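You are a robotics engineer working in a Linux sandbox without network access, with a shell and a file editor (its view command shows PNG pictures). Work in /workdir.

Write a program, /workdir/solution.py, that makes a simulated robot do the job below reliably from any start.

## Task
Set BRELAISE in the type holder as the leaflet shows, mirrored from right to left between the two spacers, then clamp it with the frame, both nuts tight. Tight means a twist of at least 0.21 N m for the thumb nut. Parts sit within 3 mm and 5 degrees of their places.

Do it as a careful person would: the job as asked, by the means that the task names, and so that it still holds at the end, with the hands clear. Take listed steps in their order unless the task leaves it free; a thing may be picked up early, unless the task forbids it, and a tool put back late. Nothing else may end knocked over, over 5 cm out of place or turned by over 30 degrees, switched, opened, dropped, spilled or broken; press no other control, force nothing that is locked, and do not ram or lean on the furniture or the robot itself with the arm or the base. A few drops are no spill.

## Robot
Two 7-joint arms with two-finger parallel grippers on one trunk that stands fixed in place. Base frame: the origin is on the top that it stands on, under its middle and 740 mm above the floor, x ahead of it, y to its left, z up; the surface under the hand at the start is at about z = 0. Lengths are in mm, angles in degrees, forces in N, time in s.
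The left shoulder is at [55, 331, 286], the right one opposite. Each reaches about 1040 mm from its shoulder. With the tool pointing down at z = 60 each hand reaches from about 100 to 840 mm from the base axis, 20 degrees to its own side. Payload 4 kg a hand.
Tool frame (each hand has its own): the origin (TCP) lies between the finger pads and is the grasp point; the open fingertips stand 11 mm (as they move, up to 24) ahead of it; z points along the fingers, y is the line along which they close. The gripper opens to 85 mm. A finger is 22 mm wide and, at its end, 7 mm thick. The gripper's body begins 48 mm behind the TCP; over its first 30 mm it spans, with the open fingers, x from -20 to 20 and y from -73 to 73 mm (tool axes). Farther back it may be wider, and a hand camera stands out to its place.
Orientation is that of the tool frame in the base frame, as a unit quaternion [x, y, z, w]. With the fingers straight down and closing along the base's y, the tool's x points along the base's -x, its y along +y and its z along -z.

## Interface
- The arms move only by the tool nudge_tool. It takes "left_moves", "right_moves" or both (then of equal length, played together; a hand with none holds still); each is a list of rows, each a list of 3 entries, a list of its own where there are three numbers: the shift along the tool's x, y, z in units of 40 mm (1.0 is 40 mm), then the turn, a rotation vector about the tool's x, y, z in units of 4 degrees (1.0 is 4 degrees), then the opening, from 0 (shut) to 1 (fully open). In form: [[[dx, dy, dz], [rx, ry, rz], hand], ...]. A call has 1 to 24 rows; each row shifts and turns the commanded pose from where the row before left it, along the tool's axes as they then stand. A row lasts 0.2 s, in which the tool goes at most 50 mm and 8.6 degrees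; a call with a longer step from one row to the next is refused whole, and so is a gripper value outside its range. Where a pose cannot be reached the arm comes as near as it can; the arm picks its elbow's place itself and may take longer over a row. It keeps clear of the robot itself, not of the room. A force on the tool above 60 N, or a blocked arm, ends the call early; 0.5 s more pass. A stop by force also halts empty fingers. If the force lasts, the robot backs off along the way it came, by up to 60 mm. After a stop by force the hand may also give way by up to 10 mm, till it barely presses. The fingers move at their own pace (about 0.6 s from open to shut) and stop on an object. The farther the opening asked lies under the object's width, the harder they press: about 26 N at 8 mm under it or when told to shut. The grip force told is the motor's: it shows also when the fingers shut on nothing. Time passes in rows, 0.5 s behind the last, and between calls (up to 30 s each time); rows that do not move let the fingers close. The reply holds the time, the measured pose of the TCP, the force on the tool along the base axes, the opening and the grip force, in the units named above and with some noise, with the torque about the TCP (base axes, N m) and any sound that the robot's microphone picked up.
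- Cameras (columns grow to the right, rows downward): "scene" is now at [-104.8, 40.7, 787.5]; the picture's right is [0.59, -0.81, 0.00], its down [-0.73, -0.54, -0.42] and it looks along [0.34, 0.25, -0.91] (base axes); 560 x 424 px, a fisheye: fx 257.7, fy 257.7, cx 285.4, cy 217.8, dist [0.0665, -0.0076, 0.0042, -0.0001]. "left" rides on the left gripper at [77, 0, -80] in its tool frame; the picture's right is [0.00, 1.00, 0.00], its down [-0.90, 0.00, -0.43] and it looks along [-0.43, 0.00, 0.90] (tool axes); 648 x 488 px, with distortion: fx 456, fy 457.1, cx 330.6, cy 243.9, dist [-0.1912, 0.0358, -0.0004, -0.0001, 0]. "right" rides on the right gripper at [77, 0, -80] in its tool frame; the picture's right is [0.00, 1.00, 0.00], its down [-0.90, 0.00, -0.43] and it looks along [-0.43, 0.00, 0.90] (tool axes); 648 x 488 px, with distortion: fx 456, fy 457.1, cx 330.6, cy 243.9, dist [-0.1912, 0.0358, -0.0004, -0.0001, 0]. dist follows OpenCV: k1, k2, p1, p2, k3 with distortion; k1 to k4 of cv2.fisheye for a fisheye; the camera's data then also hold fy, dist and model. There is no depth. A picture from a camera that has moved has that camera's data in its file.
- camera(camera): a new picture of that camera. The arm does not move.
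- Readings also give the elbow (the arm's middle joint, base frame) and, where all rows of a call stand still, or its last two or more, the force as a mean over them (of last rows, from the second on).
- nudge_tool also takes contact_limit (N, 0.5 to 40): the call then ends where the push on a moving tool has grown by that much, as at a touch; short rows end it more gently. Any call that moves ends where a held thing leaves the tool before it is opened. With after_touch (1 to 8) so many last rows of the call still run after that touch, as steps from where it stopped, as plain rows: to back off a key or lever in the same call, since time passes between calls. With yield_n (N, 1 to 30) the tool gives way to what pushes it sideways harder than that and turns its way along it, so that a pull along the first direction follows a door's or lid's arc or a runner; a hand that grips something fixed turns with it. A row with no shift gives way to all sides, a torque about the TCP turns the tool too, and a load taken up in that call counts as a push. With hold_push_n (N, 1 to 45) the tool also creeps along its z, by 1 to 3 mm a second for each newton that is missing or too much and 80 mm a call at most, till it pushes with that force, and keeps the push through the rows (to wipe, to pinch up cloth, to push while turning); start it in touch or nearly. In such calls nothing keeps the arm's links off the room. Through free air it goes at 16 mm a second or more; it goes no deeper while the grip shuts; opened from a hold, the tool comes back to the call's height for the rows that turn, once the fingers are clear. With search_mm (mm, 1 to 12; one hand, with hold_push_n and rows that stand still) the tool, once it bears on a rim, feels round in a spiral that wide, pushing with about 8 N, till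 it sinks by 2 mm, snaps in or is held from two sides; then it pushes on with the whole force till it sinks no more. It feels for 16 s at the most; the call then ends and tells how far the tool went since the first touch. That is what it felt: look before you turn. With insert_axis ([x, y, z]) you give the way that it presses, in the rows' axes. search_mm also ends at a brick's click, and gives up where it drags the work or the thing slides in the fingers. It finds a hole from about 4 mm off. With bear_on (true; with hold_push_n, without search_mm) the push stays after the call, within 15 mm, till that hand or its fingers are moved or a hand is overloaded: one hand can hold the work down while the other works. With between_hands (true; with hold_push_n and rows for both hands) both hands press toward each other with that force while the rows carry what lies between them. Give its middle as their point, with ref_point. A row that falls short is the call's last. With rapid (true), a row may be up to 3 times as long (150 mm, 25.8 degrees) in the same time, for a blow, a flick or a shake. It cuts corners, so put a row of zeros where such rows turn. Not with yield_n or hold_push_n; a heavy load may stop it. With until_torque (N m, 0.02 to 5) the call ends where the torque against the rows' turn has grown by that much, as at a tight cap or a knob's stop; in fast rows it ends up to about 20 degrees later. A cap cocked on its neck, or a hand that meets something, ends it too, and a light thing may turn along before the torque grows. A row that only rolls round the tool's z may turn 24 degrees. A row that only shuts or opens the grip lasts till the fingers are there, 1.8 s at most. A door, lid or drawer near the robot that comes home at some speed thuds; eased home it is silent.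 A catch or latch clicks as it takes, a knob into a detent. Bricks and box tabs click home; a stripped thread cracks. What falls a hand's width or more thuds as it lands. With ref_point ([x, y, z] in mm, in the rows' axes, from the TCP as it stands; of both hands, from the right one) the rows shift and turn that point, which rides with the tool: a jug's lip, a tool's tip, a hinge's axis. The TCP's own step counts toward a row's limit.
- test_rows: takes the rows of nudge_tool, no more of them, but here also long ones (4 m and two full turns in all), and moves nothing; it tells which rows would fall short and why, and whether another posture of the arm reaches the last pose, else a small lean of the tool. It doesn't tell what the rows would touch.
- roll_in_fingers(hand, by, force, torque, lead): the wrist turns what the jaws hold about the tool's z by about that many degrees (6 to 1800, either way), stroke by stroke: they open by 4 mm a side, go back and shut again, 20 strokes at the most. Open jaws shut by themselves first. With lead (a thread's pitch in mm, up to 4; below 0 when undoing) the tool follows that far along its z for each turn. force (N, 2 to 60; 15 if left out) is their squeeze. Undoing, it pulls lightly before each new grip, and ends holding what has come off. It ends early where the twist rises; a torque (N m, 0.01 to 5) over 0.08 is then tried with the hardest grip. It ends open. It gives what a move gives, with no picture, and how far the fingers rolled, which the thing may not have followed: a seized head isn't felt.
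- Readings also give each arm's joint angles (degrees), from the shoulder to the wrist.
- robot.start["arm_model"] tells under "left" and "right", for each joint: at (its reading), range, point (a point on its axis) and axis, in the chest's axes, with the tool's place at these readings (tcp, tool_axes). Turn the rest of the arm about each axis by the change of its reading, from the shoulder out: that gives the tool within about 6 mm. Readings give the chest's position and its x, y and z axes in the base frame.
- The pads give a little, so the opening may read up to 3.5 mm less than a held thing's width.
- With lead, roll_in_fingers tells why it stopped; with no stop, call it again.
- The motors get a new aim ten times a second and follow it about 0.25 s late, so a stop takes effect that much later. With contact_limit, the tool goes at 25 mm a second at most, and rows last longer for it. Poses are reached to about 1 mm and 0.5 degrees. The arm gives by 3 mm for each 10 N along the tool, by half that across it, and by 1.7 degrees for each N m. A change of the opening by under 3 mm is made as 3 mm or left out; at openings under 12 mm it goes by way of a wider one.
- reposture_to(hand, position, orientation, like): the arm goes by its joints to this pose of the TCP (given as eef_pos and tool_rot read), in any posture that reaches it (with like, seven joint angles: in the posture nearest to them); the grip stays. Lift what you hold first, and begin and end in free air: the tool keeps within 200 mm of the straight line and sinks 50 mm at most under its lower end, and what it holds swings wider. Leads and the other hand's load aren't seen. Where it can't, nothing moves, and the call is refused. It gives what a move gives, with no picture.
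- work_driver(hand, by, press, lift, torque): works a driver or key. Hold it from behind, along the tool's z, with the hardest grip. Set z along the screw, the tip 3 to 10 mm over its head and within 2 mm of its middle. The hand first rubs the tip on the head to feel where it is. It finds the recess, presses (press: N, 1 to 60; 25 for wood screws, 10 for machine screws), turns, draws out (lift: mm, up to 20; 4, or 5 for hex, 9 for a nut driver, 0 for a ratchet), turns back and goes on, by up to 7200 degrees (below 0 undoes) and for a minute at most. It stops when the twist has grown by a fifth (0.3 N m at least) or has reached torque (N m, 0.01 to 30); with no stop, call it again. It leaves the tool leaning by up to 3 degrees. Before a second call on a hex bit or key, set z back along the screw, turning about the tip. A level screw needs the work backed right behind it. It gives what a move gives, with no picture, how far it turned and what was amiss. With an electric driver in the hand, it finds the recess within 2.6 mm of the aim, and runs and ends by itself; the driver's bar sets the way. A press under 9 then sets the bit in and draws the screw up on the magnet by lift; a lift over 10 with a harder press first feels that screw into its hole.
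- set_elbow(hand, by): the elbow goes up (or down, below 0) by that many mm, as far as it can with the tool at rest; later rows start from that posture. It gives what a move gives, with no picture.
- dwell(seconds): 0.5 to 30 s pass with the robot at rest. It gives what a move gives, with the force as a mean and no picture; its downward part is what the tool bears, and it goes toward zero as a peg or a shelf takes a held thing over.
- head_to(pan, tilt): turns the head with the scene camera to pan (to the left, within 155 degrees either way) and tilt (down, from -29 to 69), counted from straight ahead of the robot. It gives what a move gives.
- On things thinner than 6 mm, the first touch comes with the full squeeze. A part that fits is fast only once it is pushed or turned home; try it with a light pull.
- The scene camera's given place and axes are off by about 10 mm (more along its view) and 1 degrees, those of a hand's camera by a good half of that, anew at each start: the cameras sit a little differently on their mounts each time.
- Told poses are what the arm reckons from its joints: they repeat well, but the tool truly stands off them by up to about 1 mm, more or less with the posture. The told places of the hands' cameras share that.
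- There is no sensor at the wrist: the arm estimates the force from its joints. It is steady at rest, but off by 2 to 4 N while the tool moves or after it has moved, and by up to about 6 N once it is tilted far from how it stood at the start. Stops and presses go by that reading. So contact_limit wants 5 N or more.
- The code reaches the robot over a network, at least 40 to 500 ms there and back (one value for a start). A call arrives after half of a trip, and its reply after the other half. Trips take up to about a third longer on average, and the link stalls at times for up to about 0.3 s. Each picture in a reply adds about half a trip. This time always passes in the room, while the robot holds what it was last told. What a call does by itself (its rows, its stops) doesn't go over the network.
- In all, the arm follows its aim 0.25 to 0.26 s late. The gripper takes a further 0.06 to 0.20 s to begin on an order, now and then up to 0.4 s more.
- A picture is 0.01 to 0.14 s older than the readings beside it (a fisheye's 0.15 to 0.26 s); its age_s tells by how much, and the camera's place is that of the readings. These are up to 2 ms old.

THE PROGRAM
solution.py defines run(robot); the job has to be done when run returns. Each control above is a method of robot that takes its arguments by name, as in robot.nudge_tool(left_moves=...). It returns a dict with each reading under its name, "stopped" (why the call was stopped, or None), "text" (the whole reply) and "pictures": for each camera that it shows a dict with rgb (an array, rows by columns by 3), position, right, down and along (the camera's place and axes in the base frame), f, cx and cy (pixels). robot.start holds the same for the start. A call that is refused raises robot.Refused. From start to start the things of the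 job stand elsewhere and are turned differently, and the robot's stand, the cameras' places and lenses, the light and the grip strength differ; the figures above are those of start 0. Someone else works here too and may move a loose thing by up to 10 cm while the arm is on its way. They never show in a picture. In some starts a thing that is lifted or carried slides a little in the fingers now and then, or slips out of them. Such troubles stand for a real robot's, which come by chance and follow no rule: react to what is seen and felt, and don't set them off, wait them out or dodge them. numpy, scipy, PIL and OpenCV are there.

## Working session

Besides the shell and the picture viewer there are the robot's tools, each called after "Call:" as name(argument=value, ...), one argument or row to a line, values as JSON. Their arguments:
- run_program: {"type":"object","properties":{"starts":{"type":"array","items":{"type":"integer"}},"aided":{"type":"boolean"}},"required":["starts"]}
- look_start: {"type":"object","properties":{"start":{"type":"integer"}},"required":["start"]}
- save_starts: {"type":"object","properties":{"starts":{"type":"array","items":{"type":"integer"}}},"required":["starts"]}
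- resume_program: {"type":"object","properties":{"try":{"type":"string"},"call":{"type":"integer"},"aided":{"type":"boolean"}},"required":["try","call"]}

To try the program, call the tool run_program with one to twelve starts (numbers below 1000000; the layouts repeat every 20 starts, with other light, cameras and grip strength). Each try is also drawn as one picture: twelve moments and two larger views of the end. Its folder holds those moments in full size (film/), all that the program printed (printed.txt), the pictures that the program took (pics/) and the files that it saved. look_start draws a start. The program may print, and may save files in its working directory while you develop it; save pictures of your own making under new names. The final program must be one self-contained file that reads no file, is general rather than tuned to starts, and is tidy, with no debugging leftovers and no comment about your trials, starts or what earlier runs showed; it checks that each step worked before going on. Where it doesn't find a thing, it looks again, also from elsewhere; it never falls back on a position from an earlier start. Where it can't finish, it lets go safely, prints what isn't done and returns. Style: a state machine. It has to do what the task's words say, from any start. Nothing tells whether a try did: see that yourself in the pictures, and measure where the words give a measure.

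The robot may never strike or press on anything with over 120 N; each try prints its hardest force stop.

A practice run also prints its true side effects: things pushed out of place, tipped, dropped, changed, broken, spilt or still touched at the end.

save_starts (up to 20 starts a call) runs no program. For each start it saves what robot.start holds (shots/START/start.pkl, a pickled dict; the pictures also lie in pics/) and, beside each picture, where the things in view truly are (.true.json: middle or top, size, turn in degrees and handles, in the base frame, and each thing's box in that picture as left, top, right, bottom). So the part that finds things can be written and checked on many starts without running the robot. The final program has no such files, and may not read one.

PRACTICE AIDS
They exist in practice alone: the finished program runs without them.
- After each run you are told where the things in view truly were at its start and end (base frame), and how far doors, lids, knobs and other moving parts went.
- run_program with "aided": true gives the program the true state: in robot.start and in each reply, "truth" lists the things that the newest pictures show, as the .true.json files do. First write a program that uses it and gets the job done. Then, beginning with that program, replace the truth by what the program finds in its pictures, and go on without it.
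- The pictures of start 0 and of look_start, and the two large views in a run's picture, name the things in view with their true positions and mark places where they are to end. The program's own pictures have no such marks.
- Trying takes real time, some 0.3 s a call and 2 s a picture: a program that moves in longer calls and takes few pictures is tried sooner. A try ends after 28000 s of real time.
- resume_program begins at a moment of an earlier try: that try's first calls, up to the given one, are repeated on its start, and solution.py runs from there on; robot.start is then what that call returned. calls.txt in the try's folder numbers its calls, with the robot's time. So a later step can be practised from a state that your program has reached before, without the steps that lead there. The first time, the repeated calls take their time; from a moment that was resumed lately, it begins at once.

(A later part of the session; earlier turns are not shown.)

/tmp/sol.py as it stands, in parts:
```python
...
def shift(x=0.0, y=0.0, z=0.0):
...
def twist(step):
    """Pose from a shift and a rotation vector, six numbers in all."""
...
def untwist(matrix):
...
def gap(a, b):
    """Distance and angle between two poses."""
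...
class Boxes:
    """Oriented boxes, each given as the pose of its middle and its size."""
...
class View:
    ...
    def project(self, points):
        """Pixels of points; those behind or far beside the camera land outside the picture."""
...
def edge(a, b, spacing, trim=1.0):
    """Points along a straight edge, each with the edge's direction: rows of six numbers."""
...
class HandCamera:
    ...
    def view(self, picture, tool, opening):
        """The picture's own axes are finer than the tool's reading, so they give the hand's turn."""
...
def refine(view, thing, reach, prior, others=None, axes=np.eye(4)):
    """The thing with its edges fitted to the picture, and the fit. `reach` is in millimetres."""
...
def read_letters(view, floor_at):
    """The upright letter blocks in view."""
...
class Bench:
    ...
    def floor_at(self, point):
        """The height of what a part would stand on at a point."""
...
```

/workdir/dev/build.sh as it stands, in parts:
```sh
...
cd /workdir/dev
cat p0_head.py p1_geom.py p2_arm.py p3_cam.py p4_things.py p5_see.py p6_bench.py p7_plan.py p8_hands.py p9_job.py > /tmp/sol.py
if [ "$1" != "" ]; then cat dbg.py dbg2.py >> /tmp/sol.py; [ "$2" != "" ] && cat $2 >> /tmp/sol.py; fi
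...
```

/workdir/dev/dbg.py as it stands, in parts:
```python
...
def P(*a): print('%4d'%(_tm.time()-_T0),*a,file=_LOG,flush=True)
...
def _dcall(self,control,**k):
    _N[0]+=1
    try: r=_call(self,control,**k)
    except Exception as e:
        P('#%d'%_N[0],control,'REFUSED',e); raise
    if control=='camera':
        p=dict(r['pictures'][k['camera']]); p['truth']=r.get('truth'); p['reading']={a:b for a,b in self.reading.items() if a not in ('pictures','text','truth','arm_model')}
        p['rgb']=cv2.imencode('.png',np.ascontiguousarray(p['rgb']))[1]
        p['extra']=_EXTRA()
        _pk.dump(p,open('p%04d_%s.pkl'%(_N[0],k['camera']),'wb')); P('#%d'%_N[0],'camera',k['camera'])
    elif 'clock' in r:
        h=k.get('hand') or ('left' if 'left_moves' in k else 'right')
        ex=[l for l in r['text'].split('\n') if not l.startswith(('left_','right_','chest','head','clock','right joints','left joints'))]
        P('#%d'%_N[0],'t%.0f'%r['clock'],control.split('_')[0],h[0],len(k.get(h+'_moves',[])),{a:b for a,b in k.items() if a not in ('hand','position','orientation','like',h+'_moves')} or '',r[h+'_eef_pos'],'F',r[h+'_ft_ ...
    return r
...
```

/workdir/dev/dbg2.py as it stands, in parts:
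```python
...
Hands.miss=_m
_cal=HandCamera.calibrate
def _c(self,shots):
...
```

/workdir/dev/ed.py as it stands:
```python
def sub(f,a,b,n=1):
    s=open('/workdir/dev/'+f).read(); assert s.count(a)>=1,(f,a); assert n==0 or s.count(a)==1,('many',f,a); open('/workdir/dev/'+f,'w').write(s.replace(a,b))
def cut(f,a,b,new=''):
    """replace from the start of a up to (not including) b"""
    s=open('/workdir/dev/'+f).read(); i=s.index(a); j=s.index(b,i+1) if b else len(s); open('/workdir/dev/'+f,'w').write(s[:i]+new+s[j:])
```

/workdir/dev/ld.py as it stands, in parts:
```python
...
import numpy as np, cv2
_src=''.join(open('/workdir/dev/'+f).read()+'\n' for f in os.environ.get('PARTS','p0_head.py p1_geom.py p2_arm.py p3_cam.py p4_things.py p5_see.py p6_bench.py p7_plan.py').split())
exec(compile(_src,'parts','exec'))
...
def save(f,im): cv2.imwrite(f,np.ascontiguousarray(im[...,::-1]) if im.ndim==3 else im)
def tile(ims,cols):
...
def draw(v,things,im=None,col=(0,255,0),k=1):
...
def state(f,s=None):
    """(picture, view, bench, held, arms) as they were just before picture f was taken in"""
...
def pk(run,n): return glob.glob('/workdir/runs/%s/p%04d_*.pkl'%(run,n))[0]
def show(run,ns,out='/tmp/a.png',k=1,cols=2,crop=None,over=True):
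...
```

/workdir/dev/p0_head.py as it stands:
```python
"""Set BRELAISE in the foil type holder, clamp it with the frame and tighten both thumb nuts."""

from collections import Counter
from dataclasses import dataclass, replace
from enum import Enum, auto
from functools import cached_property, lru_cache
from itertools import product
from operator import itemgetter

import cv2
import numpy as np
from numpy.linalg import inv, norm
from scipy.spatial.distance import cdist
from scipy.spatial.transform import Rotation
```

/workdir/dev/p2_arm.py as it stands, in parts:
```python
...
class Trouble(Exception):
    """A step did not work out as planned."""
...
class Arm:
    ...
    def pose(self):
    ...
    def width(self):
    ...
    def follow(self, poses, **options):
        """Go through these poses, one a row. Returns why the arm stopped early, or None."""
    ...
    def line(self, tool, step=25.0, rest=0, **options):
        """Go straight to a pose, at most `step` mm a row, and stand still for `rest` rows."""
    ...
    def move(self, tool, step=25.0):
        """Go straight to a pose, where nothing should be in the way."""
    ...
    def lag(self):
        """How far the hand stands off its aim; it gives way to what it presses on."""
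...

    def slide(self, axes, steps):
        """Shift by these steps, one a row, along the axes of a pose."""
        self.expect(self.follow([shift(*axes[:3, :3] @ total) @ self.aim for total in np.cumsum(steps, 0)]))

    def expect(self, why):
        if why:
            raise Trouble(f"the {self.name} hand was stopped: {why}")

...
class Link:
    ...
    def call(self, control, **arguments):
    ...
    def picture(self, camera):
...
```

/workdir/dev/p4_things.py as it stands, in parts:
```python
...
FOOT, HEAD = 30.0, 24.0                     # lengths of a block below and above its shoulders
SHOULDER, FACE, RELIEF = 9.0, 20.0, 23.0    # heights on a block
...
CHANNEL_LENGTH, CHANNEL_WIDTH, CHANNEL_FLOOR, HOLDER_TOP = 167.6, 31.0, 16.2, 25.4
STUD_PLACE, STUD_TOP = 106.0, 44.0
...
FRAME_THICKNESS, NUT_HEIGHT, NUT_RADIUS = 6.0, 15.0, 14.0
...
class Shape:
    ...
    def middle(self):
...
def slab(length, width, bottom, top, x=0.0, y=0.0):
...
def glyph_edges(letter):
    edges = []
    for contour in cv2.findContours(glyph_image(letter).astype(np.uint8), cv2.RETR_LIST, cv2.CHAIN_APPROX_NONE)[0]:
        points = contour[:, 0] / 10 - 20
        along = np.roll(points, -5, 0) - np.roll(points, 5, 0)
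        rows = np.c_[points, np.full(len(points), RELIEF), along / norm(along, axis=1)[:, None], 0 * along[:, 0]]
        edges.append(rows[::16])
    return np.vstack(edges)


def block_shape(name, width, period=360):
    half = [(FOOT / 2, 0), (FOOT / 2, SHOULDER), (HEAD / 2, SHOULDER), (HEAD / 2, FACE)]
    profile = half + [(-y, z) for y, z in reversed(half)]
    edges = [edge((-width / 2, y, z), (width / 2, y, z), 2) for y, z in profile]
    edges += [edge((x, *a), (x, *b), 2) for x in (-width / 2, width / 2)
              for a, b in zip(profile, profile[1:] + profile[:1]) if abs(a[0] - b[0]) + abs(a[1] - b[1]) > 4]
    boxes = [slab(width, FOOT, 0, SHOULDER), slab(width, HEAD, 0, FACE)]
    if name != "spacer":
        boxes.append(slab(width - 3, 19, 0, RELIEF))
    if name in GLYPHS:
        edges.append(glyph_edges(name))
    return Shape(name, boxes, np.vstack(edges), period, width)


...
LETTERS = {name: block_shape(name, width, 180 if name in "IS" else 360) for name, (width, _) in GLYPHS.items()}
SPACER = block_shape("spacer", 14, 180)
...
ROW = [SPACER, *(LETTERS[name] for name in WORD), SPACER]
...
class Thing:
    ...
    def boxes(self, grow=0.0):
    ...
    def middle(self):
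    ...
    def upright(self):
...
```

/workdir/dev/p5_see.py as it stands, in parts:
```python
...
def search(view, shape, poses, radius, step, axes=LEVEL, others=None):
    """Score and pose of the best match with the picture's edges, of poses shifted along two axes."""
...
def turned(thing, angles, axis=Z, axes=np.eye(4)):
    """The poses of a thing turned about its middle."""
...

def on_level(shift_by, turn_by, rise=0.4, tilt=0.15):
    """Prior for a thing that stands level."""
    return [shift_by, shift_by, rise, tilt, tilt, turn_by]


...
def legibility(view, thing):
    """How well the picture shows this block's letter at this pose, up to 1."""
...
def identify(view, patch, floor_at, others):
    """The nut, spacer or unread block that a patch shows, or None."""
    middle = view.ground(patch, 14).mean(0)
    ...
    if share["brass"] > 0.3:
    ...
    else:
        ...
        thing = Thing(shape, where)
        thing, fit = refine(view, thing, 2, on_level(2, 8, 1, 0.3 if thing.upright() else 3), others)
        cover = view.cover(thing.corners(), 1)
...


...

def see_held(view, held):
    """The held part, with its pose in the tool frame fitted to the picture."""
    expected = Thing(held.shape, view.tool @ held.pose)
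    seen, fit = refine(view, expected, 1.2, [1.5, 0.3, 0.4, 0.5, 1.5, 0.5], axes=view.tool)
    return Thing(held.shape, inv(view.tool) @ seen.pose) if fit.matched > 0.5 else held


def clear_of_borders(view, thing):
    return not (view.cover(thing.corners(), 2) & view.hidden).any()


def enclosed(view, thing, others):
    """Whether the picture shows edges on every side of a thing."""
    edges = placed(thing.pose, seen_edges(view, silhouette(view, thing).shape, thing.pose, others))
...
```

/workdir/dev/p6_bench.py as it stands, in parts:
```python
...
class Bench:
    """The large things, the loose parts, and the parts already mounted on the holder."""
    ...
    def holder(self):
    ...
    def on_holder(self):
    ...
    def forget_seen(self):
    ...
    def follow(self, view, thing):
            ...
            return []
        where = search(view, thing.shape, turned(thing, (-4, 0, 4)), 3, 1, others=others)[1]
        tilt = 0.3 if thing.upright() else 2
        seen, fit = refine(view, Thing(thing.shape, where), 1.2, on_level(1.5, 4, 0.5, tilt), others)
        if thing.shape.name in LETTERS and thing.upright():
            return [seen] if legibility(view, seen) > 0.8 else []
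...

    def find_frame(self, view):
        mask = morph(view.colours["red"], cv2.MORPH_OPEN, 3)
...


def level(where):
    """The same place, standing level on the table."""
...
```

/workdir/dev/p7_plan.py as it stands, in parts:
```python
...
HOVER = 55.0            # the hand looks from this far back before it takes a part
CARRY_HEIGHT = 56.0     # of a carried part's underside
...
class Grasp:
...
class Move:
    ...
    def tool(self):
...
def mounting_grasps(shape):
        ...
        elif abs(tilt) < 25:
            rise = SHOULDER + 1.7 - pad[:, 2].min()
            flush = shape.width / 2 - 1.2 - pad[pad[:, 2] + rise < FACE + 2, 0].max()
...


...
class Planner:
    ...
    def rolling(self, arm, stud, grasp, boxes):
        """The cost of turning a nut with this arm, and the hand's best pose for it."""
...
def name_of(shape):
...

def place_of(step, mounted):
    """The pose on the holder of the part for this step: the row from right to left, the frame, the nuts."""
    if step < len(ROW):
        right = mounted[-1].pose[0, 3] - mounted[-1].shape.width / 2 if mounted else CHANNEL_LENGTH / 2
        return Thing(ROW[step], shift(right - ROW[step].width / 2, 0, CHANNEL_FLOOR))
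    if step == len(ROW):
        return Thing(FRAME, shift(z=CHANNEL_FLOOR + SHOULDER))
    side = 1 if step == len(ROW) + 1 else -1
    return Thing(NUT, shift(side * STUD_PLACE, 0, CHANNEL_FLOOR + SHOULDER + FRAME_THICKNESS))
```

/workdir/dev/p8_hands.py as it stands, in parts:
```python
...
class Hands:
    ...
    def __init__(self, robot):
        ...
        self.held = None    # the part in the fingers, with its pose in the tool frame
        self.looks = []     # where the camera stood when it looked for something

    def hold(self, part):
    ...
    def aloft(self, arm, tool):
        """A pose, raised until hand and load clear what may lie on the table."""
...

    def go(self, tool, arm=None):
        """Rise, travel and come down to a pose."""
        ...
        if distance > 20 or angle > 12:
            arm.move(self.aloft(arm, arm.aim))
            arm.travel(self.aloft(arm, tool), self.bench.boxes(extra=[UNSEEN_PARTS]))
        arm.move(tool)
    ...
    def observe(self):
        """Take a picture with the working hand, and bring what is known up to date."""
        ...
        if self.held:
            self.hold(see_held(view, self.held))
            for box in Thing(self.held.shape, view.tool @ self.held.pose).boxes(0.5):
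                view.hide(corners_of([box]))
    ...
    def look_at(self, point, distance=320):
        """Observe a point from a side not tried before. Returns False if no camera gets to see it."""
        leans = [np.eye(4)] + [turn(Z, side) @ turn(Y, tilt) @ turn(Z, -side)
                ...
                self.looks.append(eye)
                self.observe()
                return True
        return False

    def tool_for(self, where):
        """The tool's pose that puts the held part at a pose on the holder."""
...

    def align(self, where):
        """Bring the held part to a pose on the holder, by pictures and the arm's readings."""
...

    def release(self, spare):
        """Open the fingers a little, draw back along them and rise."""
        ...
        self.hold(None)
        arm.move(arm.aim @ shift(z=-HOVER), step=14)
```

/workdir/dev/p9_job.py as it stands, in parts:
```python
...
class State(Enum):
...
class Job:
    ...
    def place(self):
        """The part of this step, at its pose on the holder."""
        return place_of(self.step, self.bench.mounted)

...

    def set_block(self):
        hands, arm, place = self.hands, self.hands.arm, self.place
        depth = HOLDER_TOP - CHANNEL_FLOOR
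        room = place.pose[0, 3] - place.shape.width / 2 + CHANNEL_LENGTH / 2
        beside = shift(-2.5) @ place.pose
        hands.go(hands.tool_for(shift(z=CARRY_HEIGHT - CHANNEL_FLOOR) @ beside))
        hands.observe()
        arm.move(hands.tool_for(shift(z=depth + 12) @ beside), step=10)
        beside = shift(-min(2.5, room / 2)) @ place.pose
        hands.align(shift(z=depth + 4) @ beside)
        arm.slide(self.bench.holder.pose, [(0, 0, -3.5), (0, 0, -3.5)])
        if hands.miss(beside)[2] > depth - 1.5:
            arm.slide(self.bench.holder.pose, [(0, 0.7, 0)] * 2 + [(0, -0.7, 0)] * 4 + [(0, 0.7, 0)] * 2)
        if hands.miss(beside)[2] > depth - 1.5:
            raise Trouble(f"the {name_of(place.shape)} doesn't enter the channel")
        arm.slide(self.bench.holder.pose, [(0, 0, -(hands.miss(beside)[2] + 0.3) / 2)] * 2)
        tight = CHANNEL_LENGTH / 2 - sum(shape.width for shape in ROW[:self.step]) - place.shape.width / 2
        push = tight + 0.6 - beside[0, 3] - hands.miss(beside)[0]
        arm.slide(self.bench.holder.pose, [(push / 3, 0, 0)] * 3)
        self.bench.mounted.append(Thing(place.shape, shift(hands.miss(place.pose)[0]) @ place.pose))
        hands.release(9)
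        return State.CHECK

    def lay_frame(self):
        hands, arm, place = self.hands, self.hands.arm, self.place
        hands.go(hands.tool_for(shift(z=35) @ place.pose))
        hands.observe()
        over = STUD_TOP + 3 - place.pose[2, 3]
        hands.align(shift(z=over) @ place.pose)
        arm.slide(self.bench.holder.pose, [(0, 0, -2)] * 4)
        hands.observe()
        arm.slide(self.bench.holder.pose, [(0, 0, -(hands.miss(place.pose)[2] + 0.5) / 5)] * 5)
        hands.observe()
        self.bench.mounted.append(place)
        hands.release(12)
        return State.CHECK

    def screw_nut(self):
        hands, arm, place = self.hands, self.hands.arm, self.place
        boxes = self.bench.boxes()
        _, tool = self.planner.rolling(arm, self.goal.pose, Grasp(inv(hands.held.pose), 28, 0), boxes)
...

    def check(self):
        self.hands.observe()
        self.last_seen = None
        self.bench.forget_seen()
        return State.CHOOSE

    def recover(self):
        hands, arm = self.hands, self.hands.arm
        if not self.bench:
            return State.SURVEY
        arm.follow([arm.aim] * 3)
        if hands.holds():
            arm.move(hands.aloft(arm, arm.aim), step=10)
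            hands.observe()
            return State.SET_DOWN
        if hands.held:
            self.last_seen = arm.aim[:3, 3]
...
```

```bash
cd /workdir/dev; python - <<'E'
from ed import *
sub('p4_things.py','''        points = contour[:, 0] / 10 - 20
''','''        points = 0.99 * (contour[:, 0] / 10 - 20)
''')
sub('p4_things.py','np.full(len(points), RELIEF), along','np.full(len(points), RELIEF - 0.15), along')
cut('p4_things.py','    half = [(FOOT / 2, 0)','    boxes = [slab(width, FOOT','''    """A block's edges are bevelled, so they show a little inside its boxes."""
    half = [(FOOT / 2, 0.5), (FOOT / 2, SHOULDER - 0.2), (HEAD / 2, SHOULDER + 0.3), (HEAD / 2, FACE)]
    profile, side = half + [(-y, z) for y, z in reversed(half)], width / 2 - 0.1
    edges = [edge((-side, y, z), (side, y, z), 2) for y, z in profile]
    edges += [edge((x, *a), (x, *b), 2) for x in (-side, side)
              for a, b in zip(profile, profile[1:] + profile[:1]) if abs(a[0] - b[0]) + abs(a[1] - b[1]) > 4]
''')
E
cat > /tmp/ih.py <<'E'
from ld import *
run='012_start3'
prev=None; R=[]; Q=[]
for f in sorted(glob.glob('/workdir/runs/%s/p0*.pkl'%run))[5:]:
    p,v,b,held,A=state(f)
    def tr(t):
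        T=[q for q in p['truth'] if q['name']==('blank spacer' if t.shape is SPACER else 'letter %s block'%t.shape.name.lower())]
        c=t.middle(); return v.tool[:3,:3].T@(min(T,key=lambda q:norm(c-q['centre']))['centre']-c) if T else None
    if not held:
        prev=None
        for t in read_letters(v,b.floor_at):
            if norm(t.middle()-v.eye)<200 and t.pose[2,3]<8: Q.append(np.r_[tr(t),t.pose[2,3]-b.floor_at(t.middle())])
        continue
    if prev is None: prev=held
    s,fit=refine(v,Thing(held.shape,v.tool@prev.pose),1.2,[3,.3,3,.5,3,.5],axes=v.tool)
    if held.shape is not SPACER: R.append(np.r_[tr(s),fit.values[4],fit.matched])
    else: print(tr(s),fit.values)
print(np.mean(R,0),np.std(R,0)); print(np.mean(Q,0),np.std(Q,0),len(Q))
E
python - < /tmp/ih.py
```

```text
[ 0.45  0.32 -1.1 ] [ 0.06  0.   -0.33  0.07 -2.28 -0.12]
[ 0.85  0.6  -1.5 ] [ 0.11  0.   -0.36  0.07 -2.27 -0.15]
[ 0.91  0.07 -1.82] [ 0.06  0.   -0.29  0.06 -2.24 -0.13]
[-0.06 -0.05  0.1   1.03  0.96] [0.44 0.26 0.41 0.56 0.05]Traceback (most recent call last):
  File "<stdin>", line 18, in <module>
    return _methods._mean(a, axis=axis, dtype=dtype,
           ~~~~~~~~~~~~~~^^^^^^^^^^^^^^^^^^^^^^^^^^^
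                          out=out, **kwargs)
                          ^^^^^^^^^^^^^^^^^^
    arr = asanyarray(a)
ValueError: setting an array element with a sequence. The requested array has an inhomogeneous shape after 1 dimensions. The detected shape was (22,) + inhomogeneous part.
```

```bash
cd /workdir/dev; python - <<'E'
from ld import *
ims=[]
for n in (32,51,61,81):
    p,v,b,held,A=state(pk('012_start3',n))
    T=[Thing(held.shape,v.tool@held.pose)] if held else [t for t in b.loose if t.shape is SPACER]
    t=min(T,key=lambda t:norm(v.project(t.middle())-[324,244])); c=v.project(t.middle()).astype(int); k=4
    x0,y0=np.clip(c-[70,60],0,[508,368])
    ims.append(draw(v,[],k=k)[y0*k:(y0+120)*k,x0*k:(x0+140)*k])
save('/tmp/a.png',tile([cv2.resize(i,None,fx=.75,fy=.75,interpolation=cv2.INTER_AREA) for i in ims],4))
E
```

```text
(no output)
```

View /tmp/a.png

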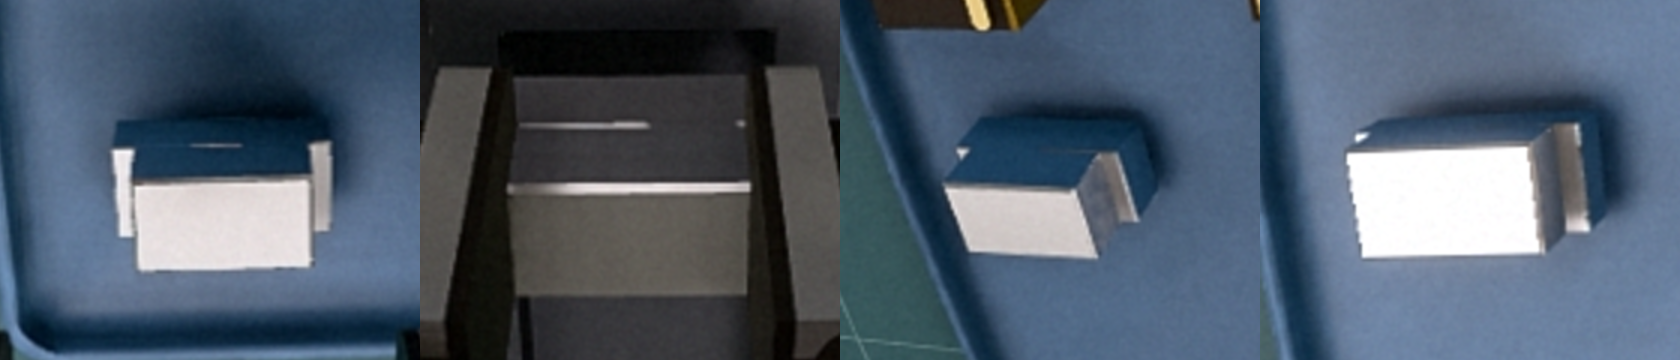

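```bash
cd /workdir/dev; python - <<'E'
from ed import *
cut('p5_see.py','def see_held(view, held):','def clear_of_borders','''def see_held(view, held):
    """The held part with its pose in the tool frame fitted to the picture, or None if it doesn't show."""
    expected = Thing(held.shape, view.tool @ held.pose)
    kept, close = refine(view, expected, 1.5, [1, 0.3, 0.03, 0.4, 0.1, 0.4], axes=view.tool)
    poses = turned(expected, range(-30, 31, 3), Y, view.tool)
    where = search(view, held.shape, poses, 9, 0.6, view.tool[:3, [X, Z]].T)[1]
    slid, free = refine(view, Thing(held.shape, where), 0.8, [2, 0.3, 2, 0.4, 3, 0.4], axes=view.tool)
    far = norm(slid.middle() - kept.middle()) > 2.5 or gap(slid.pose, kept.pose)[1] > 4
    seen, fit = (slid, free) if free.matched > close.matched + (0.02 if far else 0.15) else (kept, close)
    return Thing(held.shape, inv(view.tool) @ seen.pose) if fit.matched > 0.45 else None


''')
sub('p5_see.py','''def on_level(shift_by, turn_by, rise=0.4, tilt=0.15):''','''def on_level(shift_by, turn_by, rise=0.1, tilt=0.1):''')
sub('p5_see.py','''on_level(2, 8, 1, 0.3 if thing.upright() else 3), others)''','''on_level(2, 8) if thing.upright() else on_level(2, 8, 1, 3), others)''')
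cut('p6_bench.py','        where = search(view, thing.shape, turned(thing, (-4, 0, 4))','        if thing.shape.name in LETTERS and thing.upright():','''        if thing.upright():
            thing = Thing(thing.shape, shift(z=self.floor_at(thing.middle())) @ level(thing.pose))
        where = search(view, thing.shape, turned(thing, (-4, 0, 4)), 3, 1, others=others)[1]
        prior = on_level(1.5, 4) if thing.upright() else on_level(1.5, 4, 0.5, 2)
        seen, fit = refine(view, Thing(thing.shape, where), 1.2, prior, others)
''')
sub('p6_bench.py','''    def find_frame(self, view):''','''    def see_mounted(self, view, index):
        """A mounted part with its pose on the holder as the picture shows it, or None if it isn't there."""
        parts = self.on_holder()
        thing = parts.pop(index)
        others = Boxes([box for other in [self.holder, *parts] for box in other.boxes()])
        axes = self.holder.pose
        where = search(view, thing.shape, [thing.pose], 2.5, 0.5, axes[:3, [X, Y]].T * [[1], [0.2]], others)[1]
        seen, fit = refine(view, Thing(thing.shape, where), 0.8, [1, 0.4, 0.1, 0.1, 0.1, 1], others, axes)
        there = legibility(view, seen) > 0.75 if thing.shape.name in LETTERS else fit.matched > 0.45
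        return Thing(thing.shape, inv(axes) @ seen.pose) if there else None

    def find_frame(self, view):''')
sub('p7_plan.py','rise = SHOULDER + 1.7 -','rise = SHOULDER + 2.2 -')
cut('p7_plan.py','        right = mounted[-1]','    if step == len(ROW):','''        right = CHANNEL_LENGTH / 2 - sum(shape.width for shape in ROW[:step])
        return Thing(ROW[step], shift(right - ROW[step].width / 2, 0, CHANNEL_FLOOR))
''')
sub('p7_plan.py','def place_of(step, mounted):','def place_of(step):')
sub('p7_plan.py','shift(z=CHANNEL_FLOOR + SHOULDER))','shift(z=HOLDER_TOP))')
sub('p7_plan.py','CHANNEL_FLOOR + SHOULDER + FRAME_THICKNESS','HOLDER_TOP + FRAME_THICKNESS')
sub('p9_job.py','place_of(self.step, self.bench.mounted)','place_of(self.step)')
sub('p8_hands.py','''            self.hold(see_held(view, self.held))
''','''            seen = see_held(view, self.held)
            self.sure = seen is not None
            self.hold(seen or self.held)
''')
sub('p8_hands.py','''        self.looks = [] ''','''        self.sure = True    # the newest picture showed how it sits there
        self.looks = [] ''')
cut('p8_hands.py','    def align(self, where):','    def release(','''    def align(self, where, tolerance):
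        """Bring the held part to a pose on the holder, by pictures and the arm's readings."""
        for _ in range(3):
            self.arm.move(self.tool_for(where), step=10)
            before = self.tool_for(where)
            self.observe()
            if not self.sure:
                raise Trouble(f"the {name_of(self.held.shape)} doesn't sit right in the fingers")
            if max(gap(before, self.tool_for(where))) < 1.5:
                break
        self.steer(where, tolerance)

    def steer(self, where, tolerance):
        """Make up for what the arm falls short of a pose on the holder."""
        goal = self.bench.holder.pose @ where
        for _ in range(4):
            miss = self.miss(where)
            if (np.abs(miss) < tolerance).all():
                return
            self.arm.move(goal @ twist(-0.7 * miss) @ inv(goal) @ self.arm.aim)

    def shift_by(self, x=0.0, y=0.0, z=0.0, step=2.5):
        """Shift gently along the holder's axes; the arm gives way to what it meets."""
        total = self.bench.holder.pose[:3, :3] @ [x, y, z]
        self.arm.expect(self.arm.line(shift(*total) @ self.arm.aim, step))

    def lower_into(self, depth, tries):
        """Lower the held part into a close fit. Where it lands on the rim, try these offsets (x, y)."""
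        for x, y in tries:
            self.shift_by(x, y)
            self.shift_by(z=-depth)
            if self.arm.lag()[2] < 2:
                return
            self.shift_by(z=depth)
        raise Trouble(f"the {name_of(self.held.shape)} doesn't go in")

''')
cut('p2_arm.py','    def slide(self, axes, steps):','    def expect(')
cut('p9_job.py','    def set_block(self):','    def check(self):','''    def set_block(self):
        hands, place, row = self.hands, self.place, self.bench.mounted
        slack = max(place_of(self.step - 1).pose[0, 3] - row[-1].pose[0, 3], 0) if row else 0
        space = 3.0 if self.step == len(ROW) - 1 else 5.0
        beside = shift(-space - slack) @ place.pose
        depth = HOLDER_TOP - CHANNEL_FLOOR
        hands.go(hands.tool_for(shift(z=CARRY_HEIGHT - CHANNEL_FLOOR) @ beside))
        hands.observe()
        hands.align(shift(z=depth + 4) @ beside, [1.2, 0.35, 1.2, 1, 1.5, 0.7])
        if self.step == len(ROW) - 1:
            hands.shift_by(x=space + slack + 1.2)
        hands.lower_into(9, [(0, 0), (0, 0), (0, 0.7), (0, -1.4), (0.8, 0.7)])
        hands.shift_by(x=2.5 - hands.miss(place.pose)[0], z=1.5 - hands.miss(place.pose)[2])
        hands.shift_by(z=-3)
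        if np.abs(hands.miss(place.pose)[:3]).max() > 3:
            raise Trouble(f"the {name_of(place.shape)} doesn't seat")
        return self.let_go(9)

    def lay_frame(self):
        hands, place = self.hands, self.place
        hands.go(hands.tool_for(shift(z=35) @ place.pose))
        hands.observe()
        hands.align(shift(z=STUD_TOP + 3 - HOLDER_TOP) @ place.pose, [0.5, 0.35, 1.2, 0.7, 0.5, 0.2])
        hands.lower_into(8, [(0, 0), (0, 0), (1, 0), (-2, 0)])
        hands.observe()
        hands.shift_by(z=-1 - hands.miss(place.pose)[2])
        hands.observe()
        hands.miss(place.pose)
        return self.let_go(12)

    def screw_nut(self):
        hands, arm, place = self.hands, self.hands.arm, self.place
        boxes = self.bench.boxes()
        _, tool = self.planner.rolling(arm, self.goal.pose, Grasp(inv(hands.held.pose), 28, 0), boxes)
        seat = inv(self.bench.holder.pose) @ tool @ hands.held.pose
        over = STUD_TOP + 3 - seat[2, 3]
        hands.go(hands.tool_for(shift(z=over + 20) @ seat))
        hands.observe()
        hands.align(shift(z=over) @ seat, [0.4, 0.4, 1.2, 1, 1, 9])
        hands.shift_by(z=-6)
        hands.miss(seat)
        hands.observe()
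        for _ in range(4):
            hands.link.call("roll_in_fingers", hand=arm.name, by=720, force=15, torque=0.3, lead=1.0)
            hands.link.picture(arm.name)
        arm.aim, arm.opening = arm.pose(), arm.width()
        return self.let_go(9)

    def let_go(self, spare):
        self.bench.mounted.append(self.place)
        self.hands.release(spare)
        return State.CHECK

''')
cut('p9_job.py','    def check(self):','    def recover(self):','''    def check(self):
        """Make sure that the part just let go sits in its place."""
        bench, hands = self.bench, self.hands
        where = bench.on_holder()[-1].middle()
        seen = bench.see_mounted(hands.observe(), -1)
        if not seen and (view := hands.look_at(where, 220)):
            seen = bench.see_mounted(view, -1)
        part = bench.mounted.pop()
        bench.forget_seen()
        self.last_seen = None if seen else where
        if not seen:
            raise Trouble(f"the {name_of(part.shape)} isn't in its place")
        bench.mounted.append(seen)
        return State.CHOOSE

''')
sub('p8_hands.py','''                self.observe()
                return True
        return False''','''                return self.observe()
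        return None''')
sub('p8_hands.py','Returns False if no camera gets to see it.','Returns the view, or None if no camera gets one.')
sub('p8_hands.py','''            arm.move(self.aloft(arm, arm.aim))
''','''            self.rise(arm)
''')
sub('p8_hands.py','''    def go(self, tool, arm=None):''','''    def rise(self, arm):
        """Go straight up into the clear, as far as the arm can."""
        tool = self.aloft(arm, arm.aim)
        why = arm.line(tool, step=14) if tool[2, 3] > arm.aim[2, 3] + 1 else None
        arm.expect(why != "out of reach" and why)

    def go(self, tool, arm=None):''')
sub('p8_hands.py','''        arm.move(arm.aim @ shift(z=-HOVER), step=14)''','''        why = arm.line(arm.aim @ shift(z=-HOVER), step=14)
        arm.expect(why != "out of reach" and why)''')
sub('p9_job.py','''            arm.move(hands.aloft(arm, arm.aim), step=10)
''','''            hands.rise(arm)
''')
sub('p9_job.py','''        arm.follow([arm.aim] * 3)
''','''        if self.move:
            self.planner.failed.append((self.move.arm, self.move.tool()))
        arm.follow([arm.aim] * 3)
''')
sub('p9_job.py','''        hands.release(9)
        hands.observe()
        return State.CHOOSE

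    def finish''','''        if arm.aim[2, 3] < 100:
            hands.release(9)
        hands.hold(None)
        hands.observe()
        return State.CHOOSE

    def finish''')
sub('dbg2.py','''_cal=HandCamera''','''_sm=Bench.see_mounted
def _s2(self,v,i):
    r=_sm(self,v,i); P('   mounted',self.mounted[i].shape.name,r and untwist(inv(place_of(i%len(self.mounted)).pose)@r.pose)); return r
Bench.see_mounted=_s2
_cal=HandCamera''')
sub('dbg.py',"if not l.startswith(('left_',","if not l.startswith(('stops so far','left_',")
E
./build.sh dbg
```

```text
2292 ../solution.py
```

Call:
run_program(
  starts=[3,5,13,15],
  aided=true,
)

```text
start 3: the program ran to its end; ended at 1403 s after 540 calls; force stops 0; side effects: none; picture: runs/015_start3/film.png
truly, at the start (base frame, mm): type holder middle [234.0, 25.0, 22.0], turned -90.0 degrees; letter b block middle [288.0, 314.0, 16.0], turned -89.0 degrees; letter r block middle [229.0, 221.0, 16.0], turned -89.0 degrees; letter e block middle [267.0, 174.0, 12.0], turned 81.0 degrees; letter l block middle [227.0, 313.0, 16.0], turned -89.0 degrees; letter a block middle [287.0, 360.0, 16.0], turned -89.0 degrees; letter i block middle [226.0, 359.0, 16.0], turned -89.0 degrees; letter s block middle [165.0, 357.0, 16.0], turned -89.0 degrees; letter e block middle [290.0, 222.0, 16.0], turned -89.0 degrees; blank spacer middle [167.0, 265.0, 14.0], turned -89.0 degrees; blank spacer middle [168.0, 219.0, 14.0], turned -89.0 degrees; clamp frame middle [192.0, -267.0, 19.0], turned -90.0 degrees; thumb nut middle [263.0, -197.0, 12.0], turned -90.0 degrees; thumb nut middle [263.0, -277.0, 12.0], turned -90.0 degrees; face cloth middle [246.0, 516.0, 18.0], its own corners [[344.0, 604.0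, 16.0], [155.0, 605.0, 7.0], [146.0, 453.0, 7.0], [344.0, 426.0, 11.0]], 39% lying open; face cloth tray middle [245.0, 515.0, 20.0], turned -90.0 degrees
truly, at the end (base frame, mm): type holder middle [234.0, 25.0, 22.0], turned -90.0 degrees; letter r block middle [195.0, -17.0, 28.0], turned -90.0 degrees; letter a block middle [369.0, 84.0, 12.0], turned -60.0 degrees; letter e block middle [195.0, 1.0, 28.0], turned -90.0 degrees; clamp frame middle [195.0, 24.0, 37.0], turned 90.0 degrees; thumb nut middle [195.0, -81.0, 41.0], turned -29.0 degrees; thumb nut middle [190.0, 132.0, 55.0], turned -83.0 degrees
GRASP: the fingers missed the letter E
SET_BLOCK: the letter I doesn't go in
SCREW_NUT: the right hand was stopped: something is in its way
SCREW_NUT: the right hand was stopped: something is in its way
CHECK: the nut isn't in its place
FINISH: the left hand was stopped: out of reach

start 5: the program ran to its end; ended at 510 s after 250 calls; force stops 0; side effects: none; picture: runs/015_start5/film.png
truly, at the start (base frame, mm): type holder middle [267.0, -186.0, 22.0], turned -93.0 degrees; letter b block middle [343.0, 111.0, 16.0], turned -88.0 degrees; letter r block middle [284.0, 18.0, 16.0], turned -88.0 degrees; letter e block middle [344.0, 65.0, 16.0], turned -88.0 degrees; letter l block middle [282.0, 121.0, 16.0], turned -166.0 degrees; letter a block middle [341.0, 157.0, 16.0], turned -88.0 degrees; letter i block middle [280.0, 156.0, 16.0], turned -88.0 degrees; letter s block middle [219.0, 154.0, 16.0], turned -88.0 degrees; letter e block middle [345.0, 19.0, 16.0], turned -88.0 degrees; blank spacer middle [222.0, 62.0, 14.0], turned -88.0 degrees; blank spacer middle [223.0, 16.0, 14.0], turned -88.0 degrees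; clamp frame middle [242.0, -467.0, 19.0], turned -90.0 degrees; thumb nut middle [313.0, -397.0, 12.0], turned -90.0 degrees; thumb nut middle [313.0, -477.0, 12.0], turned -90.0 degrees; foil type leaflet middle [506.0, -529.0, 133.0], turned -100.0 degrees; type clamp tray middle [270.0, -467.0, 8.0], turned -90.0 degrees
truly, at the end (base frame, mm): type holder middle [267.0, -186.0, 22.0], turned -93.0 degrees; letter b block middle [226.0, -245.0, 28.0], turned -93.0 degrees; letter r block middle [398.0, -155.0, 9.0], turned -154.0 degrees; letter e block middle [344.0, 65.0, 16.0], turned -88.0 degrees; letter l block middle [282.0, 121.0, 16.0], turned -166.0 degrees; letter a block middle [341.0, 157.0, 16.0], turned -88.0 degrees; letter i block middle [280.0, 156.0, 16.0], turned -88.0 degrees; letter s block middle [219.0, 154.0, 16.0], turned -88.0 degrees; letter e block middle [345.0, 19.0, 16.0], turned -88.0 degrees; blank spacer middle [222.0, 62.0, 14.0], turned -88.0 degrees; blank spacer middle [225.0, -261.0, 26.0], turned 87.0 degrees; clamp frame middle [242.0, -467.0, 19.0], turned -90.0 degrees; thumb nut middle [313.0, -397.0, 12.0], turned -90.0 degrees; thumb nut middle [313.0, -477.0, 12.0], turned -90.0 degrees; foil type leaflet middle [506.0, -529.0, 133.0], turned -100.0 degrees; type clamp tray middle [270.0, -467.0, 8.0], turned -90.0 degrees
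SET_BLOCK: the left hand was stopped: stopped in row 10 (left hand): the held thing left the tool; the commanded pose is now the measured one
GRASP: the left hand was stopped: stopped in row 5 (left hand): the held thing left the tool; the commanded pose is now the measured one
Not done: letter R
Not done: letter E
Not done: letter L
Not done: letter A
Not done: letter I
Not done: letter S
Not done: letter E
Not done: spacer
Not done: frame
Not done: nut
Not done: nut

start 13: the program ran to its end; ended at 976 s after 424 calls; force stops 0; side effects: type nut1 is still touched; picture: runs/015_start13/film.png
truly, at the start (base frame, mm): type holder middle [235.0, 12.0, 22.0], turned -91.0 degrees; letter b block middle [294.0, 314.0, 16.0], turned -90.0 degrees; letter r block middle [232.0, 222.0, 16.0], turned -90.0 degrees; letter e block middle [294.0, 268.0, 16.0], turned -90.0 degrees; letter l block middle [210.0, 368.0, 16.0], turned 10.0 degrees; letter a block middle [294.0, 360.0, 16.0], turned -90.0 degrees; letter s block middle [172.0, 360.0, 16.0], turned -90.0 degrees; letter e block middle [284.0, 227.0, 16.0], turned 89.0 degrees; blank spacer middle [172.0, 268.0, 14.0], turned -90.0 degrees; blank spacer middle [171.0, 222.0, 14.0], turned -90.0 degrees; clamp frame middle [192.0, -267.0, 19.0], turned -90.0 degrees; thumb nut middle [263.0, -197.0, 12.0], turned -90.0 degrees; thumb nut middle [263.0, -277.0, 12.0], turned -90.0 degrees; face cloth middle [246.0, 516.0, 18.0], its own corners [[344.0, 604.0, 16.0], [155.0, 605.0, 7.0], [146.0, 453.0, 7.0], [344.0, 426.0, 11.0]], 39% lying open; face cloth tray middle [245.0, 515.0, 20.0], turned -90.0 degrees; brass type tray middle [233.0, 291.0, 6.0], turned -90.0 degrees
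truly, at the end (base frame, mm): type holder middle [235.0, 12.0, 22.0], turned -91.0 degrees; letter e block middle [196.0, -12.0, 28.0], turned -90.0 degrees; letter l block middle [196.0, 8.0, 28.0], turned -92.0 degrees; letter a block middle [196.0, 27.0, 28.0], turned -92.0 degrees; letter i block middle [325.0, 81.0, 12.0], turned -69.0 degrees; letter s block middle [196.0, 48.0, 28.0], turned -91.0 degrees; letter e block middle [196.0, 65.0, 28.0], turned -91.0 degrees; blank spacer middle [197.0, 87.0, 26.0], turned 90.0 degrees; clamp frame middle [195.0, 12.0, 39.0], turned 90.0 degrees; thumb nut middle [195.0, -94.0, 41.0], turned -161.0 degrees; thumb nut middle [200.0, 112.0, 65.0], turned 34.0 degrees; letter p block middle [233.0, 268.0, 16.0], turned -90.0 degrees; brass type tray middle [233.0, 291.0, 6.0], turned -90.0 degrees; letter t block middle [172.0, 314.0, 16.0], turned -90.0 degrees; type clamp tray middle [220.0, -267.0, 8.0], turned -90.0 degrees; face cloth middle [246.0, 516.0, 18.0], its own corners [[344.0, 604.0, 16.0], [155.0, 605.0, 7.0], [146.0, 453.0, 7.0], [344.0, 426.0, 11.0]], 39% lying open
SET_BLOCK: the letter S doesn't seat
SET_BLOCK: the spacer doesn't seat
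SCREW_NUT: the left hand was stopped: out of reach
SET_DOWN: the left hand was stopped: out of reach
SET_DOWN: the left hand was stopped: out of reach
SET_DOWN: the left hand was stopped: out of reach
SET_DOWN: the left hand was stopped: out of reach
SET_DOWN: the left hand was stopped: out of reach
SET_DOWN: the left hand was stopped: out of reach
SET_DOWN: the left hand was stopped: out of reach
FINISH: the left hand was stopped: out of reach

start 15: the program ran to its end; ended at 1184 s after 429 calls; force stops 0; side effects: none; picture: runs/015_start15/film.png
truly, at the start (base frame, mm): type holder middle [281.0, -36.0, 22.0], turned -91.0 degrees; letter b block middle [351.0, 258.0, 16.0], turned -90.0 degrees; letter r block middle [290.0, 166.0, 16.0], turned -90.0 degrees; letter e block middle [351.0, 212.0, 16.0], turned -90.0 degrees; letter l block middle [346.0, 297.0, 16.0], turned -69.0 degrees; letter a block middle [182.0, 329.0, 12.0], turned -170.0 degrees; letter i block middle [290.0, 304.0, 16.0], turned -90.0 degrees; letter s block middle [229.0, 304.0, 16.0], turned -90.0 degrees; letter e block middle [351.0, 166.0, 16.0], turned -90.0 degrees; blank spacer middle [229.0, 212.0, 14.0], turned -90.0 degrees; blank spacer middle [229.0, 166.0, 14.0], turned -90.0 degrees; clamp frame middle [242.0, -317.0, 19.0], turned -90.0 degrees; thumb nut middle [302.0, -212.0, 12.0], turned -176.0 degrees; thumb nut middle [313.0, -327.0, 12.0], turned -90.0 degrees; foil type leaflet middle [543.0, -296.0, 133.0], turned -90.0 degrees; face cloth middle [296.0, 466.0, 18.0], its own corners [[394.0, 554.0, 16.0], [205.0, 555.0, 7.0], [196.0, 403.0, 7.0], [394.0, 376.0, 11.0]], 39% lying open
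truly, at the end (base frame, mm): type holder middle [280.0, -36.0, 22.0], turned -91.0 degrees; letter e block middle [242.0, 17.0, 28.0], turned -91.0 degrees; letter l block middle [242.0, -39.0, 28.0], turned -90.0 degrees; letter a block middle [242.0, -20.0, 28.0], turned -91.0 degrees; letter i block middle [405.0, 24.0, 12.0], turned -74.0 degrees; letter s block middle [242.0, 0.0, 28.0], turned -91.0 degrees; letter e block middle [242.0, -60.0, 28.0], turned -90.0 degrees; blank spacer middle [243.0, 39.0, 26.0], turned 90.0 degrees; clamp frame middle [242.0, -36.0, 29.0], turned 89.0 degrees; thumb nut middle [240.0, -141.0, 40.0], turned 18.0 degrees; thumb nut middle [243.0, 71.0, 39.0], turned 169.0 degrees; letter p block middle [290.0, 212.0, 16.0], turned -90.0 degrees; brass type tray middle [290.0, 235.0, 6.0], turned -90.0 degrees; letter t block middle [229.0, 258.0, 16.0], turned -90.0 degrees
SET_BLOCK: the letter I doesn't go in
SET_BLOCK: the letter S doesn't seat
SET_BLOCK: the spacer doesn't seat
```

```bash
cd /workdir/runs/015_start15; n=$(grep -n "== LAY_FRAME" log.txt | head -1 | cut -d: -f1); sed -n "$((n-14)),\$p" log.txt | grep -v camera | cut -c1-400 | sed 's/ J \[[^]]*\]//; s/loose [A-Za-z()]*//' | head -90
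```

```text
 757 == APPROACH step 10 @347
 763 #348 t642 nudge r 24  [125.1, -704.1, 300.4] F [1.2, 0.0, -0.4] w 85.3  
 763 #349 t642 nudge r 1  [125.3, -703.8, 300.2] F [1.5, -0.1, -0.7] w 85.3  
 766 #350 t646 reposture r 0  [126.0, -704.7, 300.0] F [0.3, 1.2, 0.2] w 85.3  
 770 #351 t652 nudge l 24  [572.7, 129.7, 450.9] F [2.1, 2.6, 0.5] w 62.9  
 773 #352 t657 nudge l 22  [244.0, -336.9, 87.1] F [2.5, -0.1, -0.3] w 62.9  
 775 #353 t659 reposture l 0  [241.9, -337.7, 89.0] F [1.2, 0.8, -0.9] w 62.9  
 779    holder [241.75 -35.55] -90.65 d [ 0.  0. -0.] 
 779 == GRASP step 10 @354
 780 #355 t662 nudge l 2  [241.4, -342.8, 61.6] F [2.7, 1.1, -0.4] w 62.9  
 781 #356 t664 nudge l 6 {'contact_limit': 10} [241.2, -342.5, 32.9] F [1.8, 0.4, -1.1] w 62.9  
 783 #357 t666 nudge l 1  [241.2, -343.0, 33.5] F [1.9, 0.5, -0.8] w 49.9  
 785 #358 t667 nudge l 4  [241.2, -342.8, 73.9] F [1.1, -1.3, -2.0] w 49.9  
 785 == LAY_FRAME step 10 @358
 791 #359 t673 nudge l 24  [245.1, -25.4, 77.8] F [3.4, -0.4, -2.0] w 49.9  
 792 #360 t674 nudge l 3  [242.1, -15.9, 77.6] F [3.1, -0.1, -2.4] w 49.9  
 795 #361 t676 reposture l 0  [241.8, -15.0, 77.5] F [2.7, 0.8, -3.1] w 49.9  
 798    holder [241.75 -35.55] -90.65 d [ 0.  0. -0.]  held d [-6.54 -0.1   0.47 -0.72 -0.06  0.17]
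 800 #363 t680 nudge l 2  [242.0, -8.5, 65.2] F [3.0, -0.5, 0.3] w 49.9  
 803    holder [241.75 -35.55] -90.65 d [ 0.  0. -0.]  held d [-0.69  0.06 -0.02 -0.32  0.21 -0.16]
 803    miss [ 0.1  -0.22  0.17  0.23  0.24  0.14] aim-pose [ 0.25 -0.57 -0.16]
 806 #365 t683 nudge l 1  [242.4, -8.9, 65.0] F [3.3, 0.2, -0.2] w 49.9  
 807 #366 t684 nudge l 4  [242.3, -8.6, 56.7] F [2.7, -1.0, -0.7] w 49.9  
 810    holder [241.75 -35.55] -90.65 d [ 0.  0. -0.]  held d [ 0.79  0.01 -0.01  0.49  0.   -0.02]
 810    miss [-0.6   0.07 13.28 -0.25  0.24  0.15] aim-pose [-0.05 -0.47  0.34]
 814 #368 t688 nudge l 6  [242.3, -8.9, 43.7] F [1.5, -0.1, 2.5] w 49.9  
 817    holder [241.75 -35.55] -90.65 d [ 0.  0. -0.]  held d [ 0.03  0.09 -0.01  1.04 -0.   -0.01]
 817    miss [-0.3   0.14  0.33 -1.21  0.15  0.16] aim-pose [-0.05 -0.17 -0.94]
 820 #370 t691 nudge l 3  [242.4, -9.3, 42.6] F [2.2, -1.2, -0.4] w 61.9  
 821 #371 t692 nudge l 4  [242.8, -9.1, 97.8] F [3.2, 1.0, -2.0] w 61.9  
 821 == CHECK step 11 @371
 825    holder [240.7  -36.84] -90.57 d [ 1.31 -1.03  0.08] 
 825    mounted frame [-1.65  1.11  0.05 -0.08  0.09  0.07]
 825 == CHOOSE step 11 @372
 825    move left nut [ 301.77 -212.06   11.52] yaw -0 mounts True tilt 0 open 41 cost 1
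 825 == APPROACH step 11 @372
 830 #373 t701 nudge l 24  [295.9, -183.0, 91.9] F [2.5, -0.9, -0.2] w 40.8  
 832 #374 t703 nudge l 7  [301.6, -211.8, 89.8] F [2.8, 1.1, -0.8] w 40.8  
 834 #375 t706 reposture l 0  [301.5, -211.6, 89.7] F [2.6, 1.0, -0.3] w 40.8  
 836    holder [240.7  -36.84] -90.57 d [0. 0. 0.] 
 836 == CHOOSE step 11 @376
 836    move left nut [ 301.09 -211.38   11.48] yaw -0 mounts True tilt 0 open 41 cost 1
 836 == APPROACH step 11 @376
 838 #377 t709 nudge l 6  [300.7, -211.7, 89.4] F [3.0, 1.0, -1.2] w 40.8  
 840    holder [240.7  -36.84] -90.57 d [0. 0. 0.] 
 840 == GRASP step 11 @378
 841 #379 t711 nudge l 2  [301.0, -211.3, 61.6] F [1.3, -0.5, -1.3] w 40.8  
 842 #380 t713 nudge l 6 {'contact_limit': 10} [301.2, -211.4, 34.7] F [3.5, 0.7, 0.1] w 40.8  
 844 #381 t714 nudge l 1  [301.2, -211.4, 34.4] F [3.6, -0.5, -0.7] w 27.3  
 846 #382 t716 nudge l 5  [301.0, -211.9, 86.4] F [1.8, 0.9, -0.7] w 27.3  
 846 == SCREW_NUT step 11 @382
 849 #383 t718 nudge l 8  [239.4, -143.0, 96.8] F [3.6, 0.3, -0.4] w 27.3  
 851    holder [240.7  -36.84] -90.57 d [0. 0. 0.]  held d [-0.22  0.02  0.   -0.04  0.04  0.  ]
 854 #385 t721 nudge l 2  [239.0, -143.0, 76.9] F [3.3, 1.0, 2.0] w 27.3  
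 856    holder [240.7  -36.84] -90.57 d [0. 0. 0.]  held d [-0.    0.    0.01 -0.03  0.06 -0.  ]
 856    miss [-0.51  0.28 -0.55 -0.09 -0.18 -0.14] aim-pose [0.7  0.04 0.54]
 858 #387 t723 nudge l 1  [239.4, -142.9, 77.3] F [1.7, 1.5, -0.2] w 27.3  
 858    miss [-0.35  0.26 -0.15  0.09  0.27  0.36] aim-pose [ 0.78 -0.04  0.52]
 860 #388 t725 nudge l 3  [239.8, -143.5, 74.2] F [2.1, 2.2, 4.3] w 27.3  
 860    miss [-0.22 -0.49 12.35  0.03  0.12  0.2 ] aim-pose [ 0.38  0.56 -2.38]
 863    holder [240.7  -36.84] -90.57 d [0. 0. 0.]  held d [-0.    0.03  0.    0.01  0.04 -0.  ]
 939 #390 t775 roll l 0 {'by': 720, 'force': 15, 'torque': 0.3, 'lead': 1.0} [240.0, -141.4, 67.4] F [1.0, 1.3, 0.2] w 41.1  ['fingers rolled: 720.0', 'strokes: 5']
1027 #392 t833 roll l 0 {'by': 720, 'force': 15, 'torque': 0.3, 'lead': 1.0} [240.2, -141.2, 66.9] F [0.8, 1.0, -0.3] w 41.1  ['fingers rolled: 720.0', 'strokes: 5']
1131 #394 t893 roll l 0 {'by': 720, 'force': 15, 'torque': 0.3, 'lead': 1.0} [239.9, -140.7, 65.9] F [1.8, 2.1, -0.2] w 41.1  ['fingers rolled: 720.0', 'strokes: 5']
1179 #396 t920 roll l 0 {'by': 720, 'force': 15, 'torque': 0.3, 'lead': 1.0} [239.6, -140.6, 66.0] F [2.5, 1.4, -0.3] w 41.1 STOP the twist at the wrist rose to the torque asked for ['fingers rolled: 164.0', 'strokes: 3', 'stopped: the twist at the wrist rose to the torque asked for']
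1181 #398 t921 nudge l 3  [239.5, -140.6, 66.1] F [2.5, 1.4, -0.3] w 49.9  
1182 #399 t923 nudge l 4  [240.0, -139.2, 121.6] F [1.9, -0.1, -1.0] w 49.9  
1182 == CHECK step 12 @399
1185    holder [240.76 -37.32] -90.65 d [ 0.47  0.06 -0.08] 
1185    mounted nut [-2.33  0.19  0.02  0.01 -0.01 -0.  ]
1185 == CHOOSE step 12 @400
1185 == SEARCH step 12 @400
1189 #401 t928 reposture l 0  [239.3, -139.2, 121.0] F [1.8, 0.1, -1.5] w 49.9  
1192 #402 t932 nudge l 17  [306.4, -305.2, 244.1] F [0.3, 1.3, -0.5] w 85.3  
1194    holder [240.76 -37.32] -90.65 d [ 0. -0.  0.] 
1194 == CHOOSE step 12 @403
1194    move left nut [ 311.96 -326.95   11.51] yaw -0 mounts True tilt 0 open 41 cost 5
1194 == APPROACH step 12 @403
1198 #404 t937 nudge l 12  [311.8, -326.9, 89.4] F [1.5, 1.7, 0.4] w 40.8  
1200    holder [240.76 -37.32] -90.65 d [ 0. -0.  0.] 
1200 == GRASP step 12 @405
1201 #406 t939 nudge l 2  [312.2, -327.1, 63.2] F [1.9, 1.1, -1.0] w 40.8  
1202 #407 t941 nudge l 6 {'contact_limit': 10} [312.4, -326.3, 34.2] F [1.2, 1.9, -0.5] w 40.8  
1204 #408 t942 nudge l 1  [312.5, -326.4, 34.6] F [1.1, 2.0, -0.4] w 28.1  
1206 #409 t944 nudge l 5  [312.6, -326.7, 86.7] F [2.4, 0.5, -2.1] w 28.1  
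1206 == SCREW_NUT step 12 @409
1212 #410 t948 nudge l 19  [242.2, 68.8, 97.8] F [2.4, 0.6, -1.4] w 28.1  
1215 #411 t951 reposture l 0  [242.3, 68.8, 98.1] F [2.1, 1.5, -0.8] w 28.1  
1218    holder [240.76 -37.32] -90.65 d [ 0. -0.  0.]  held d [-0.45  0.02  0.01 -0.07  0.04  0.  ]
1221 #413 t954 nudge l 3  [242.5, 68.2, 77.6] F [3.4, 0.8, -0.3] w 28.1  
```

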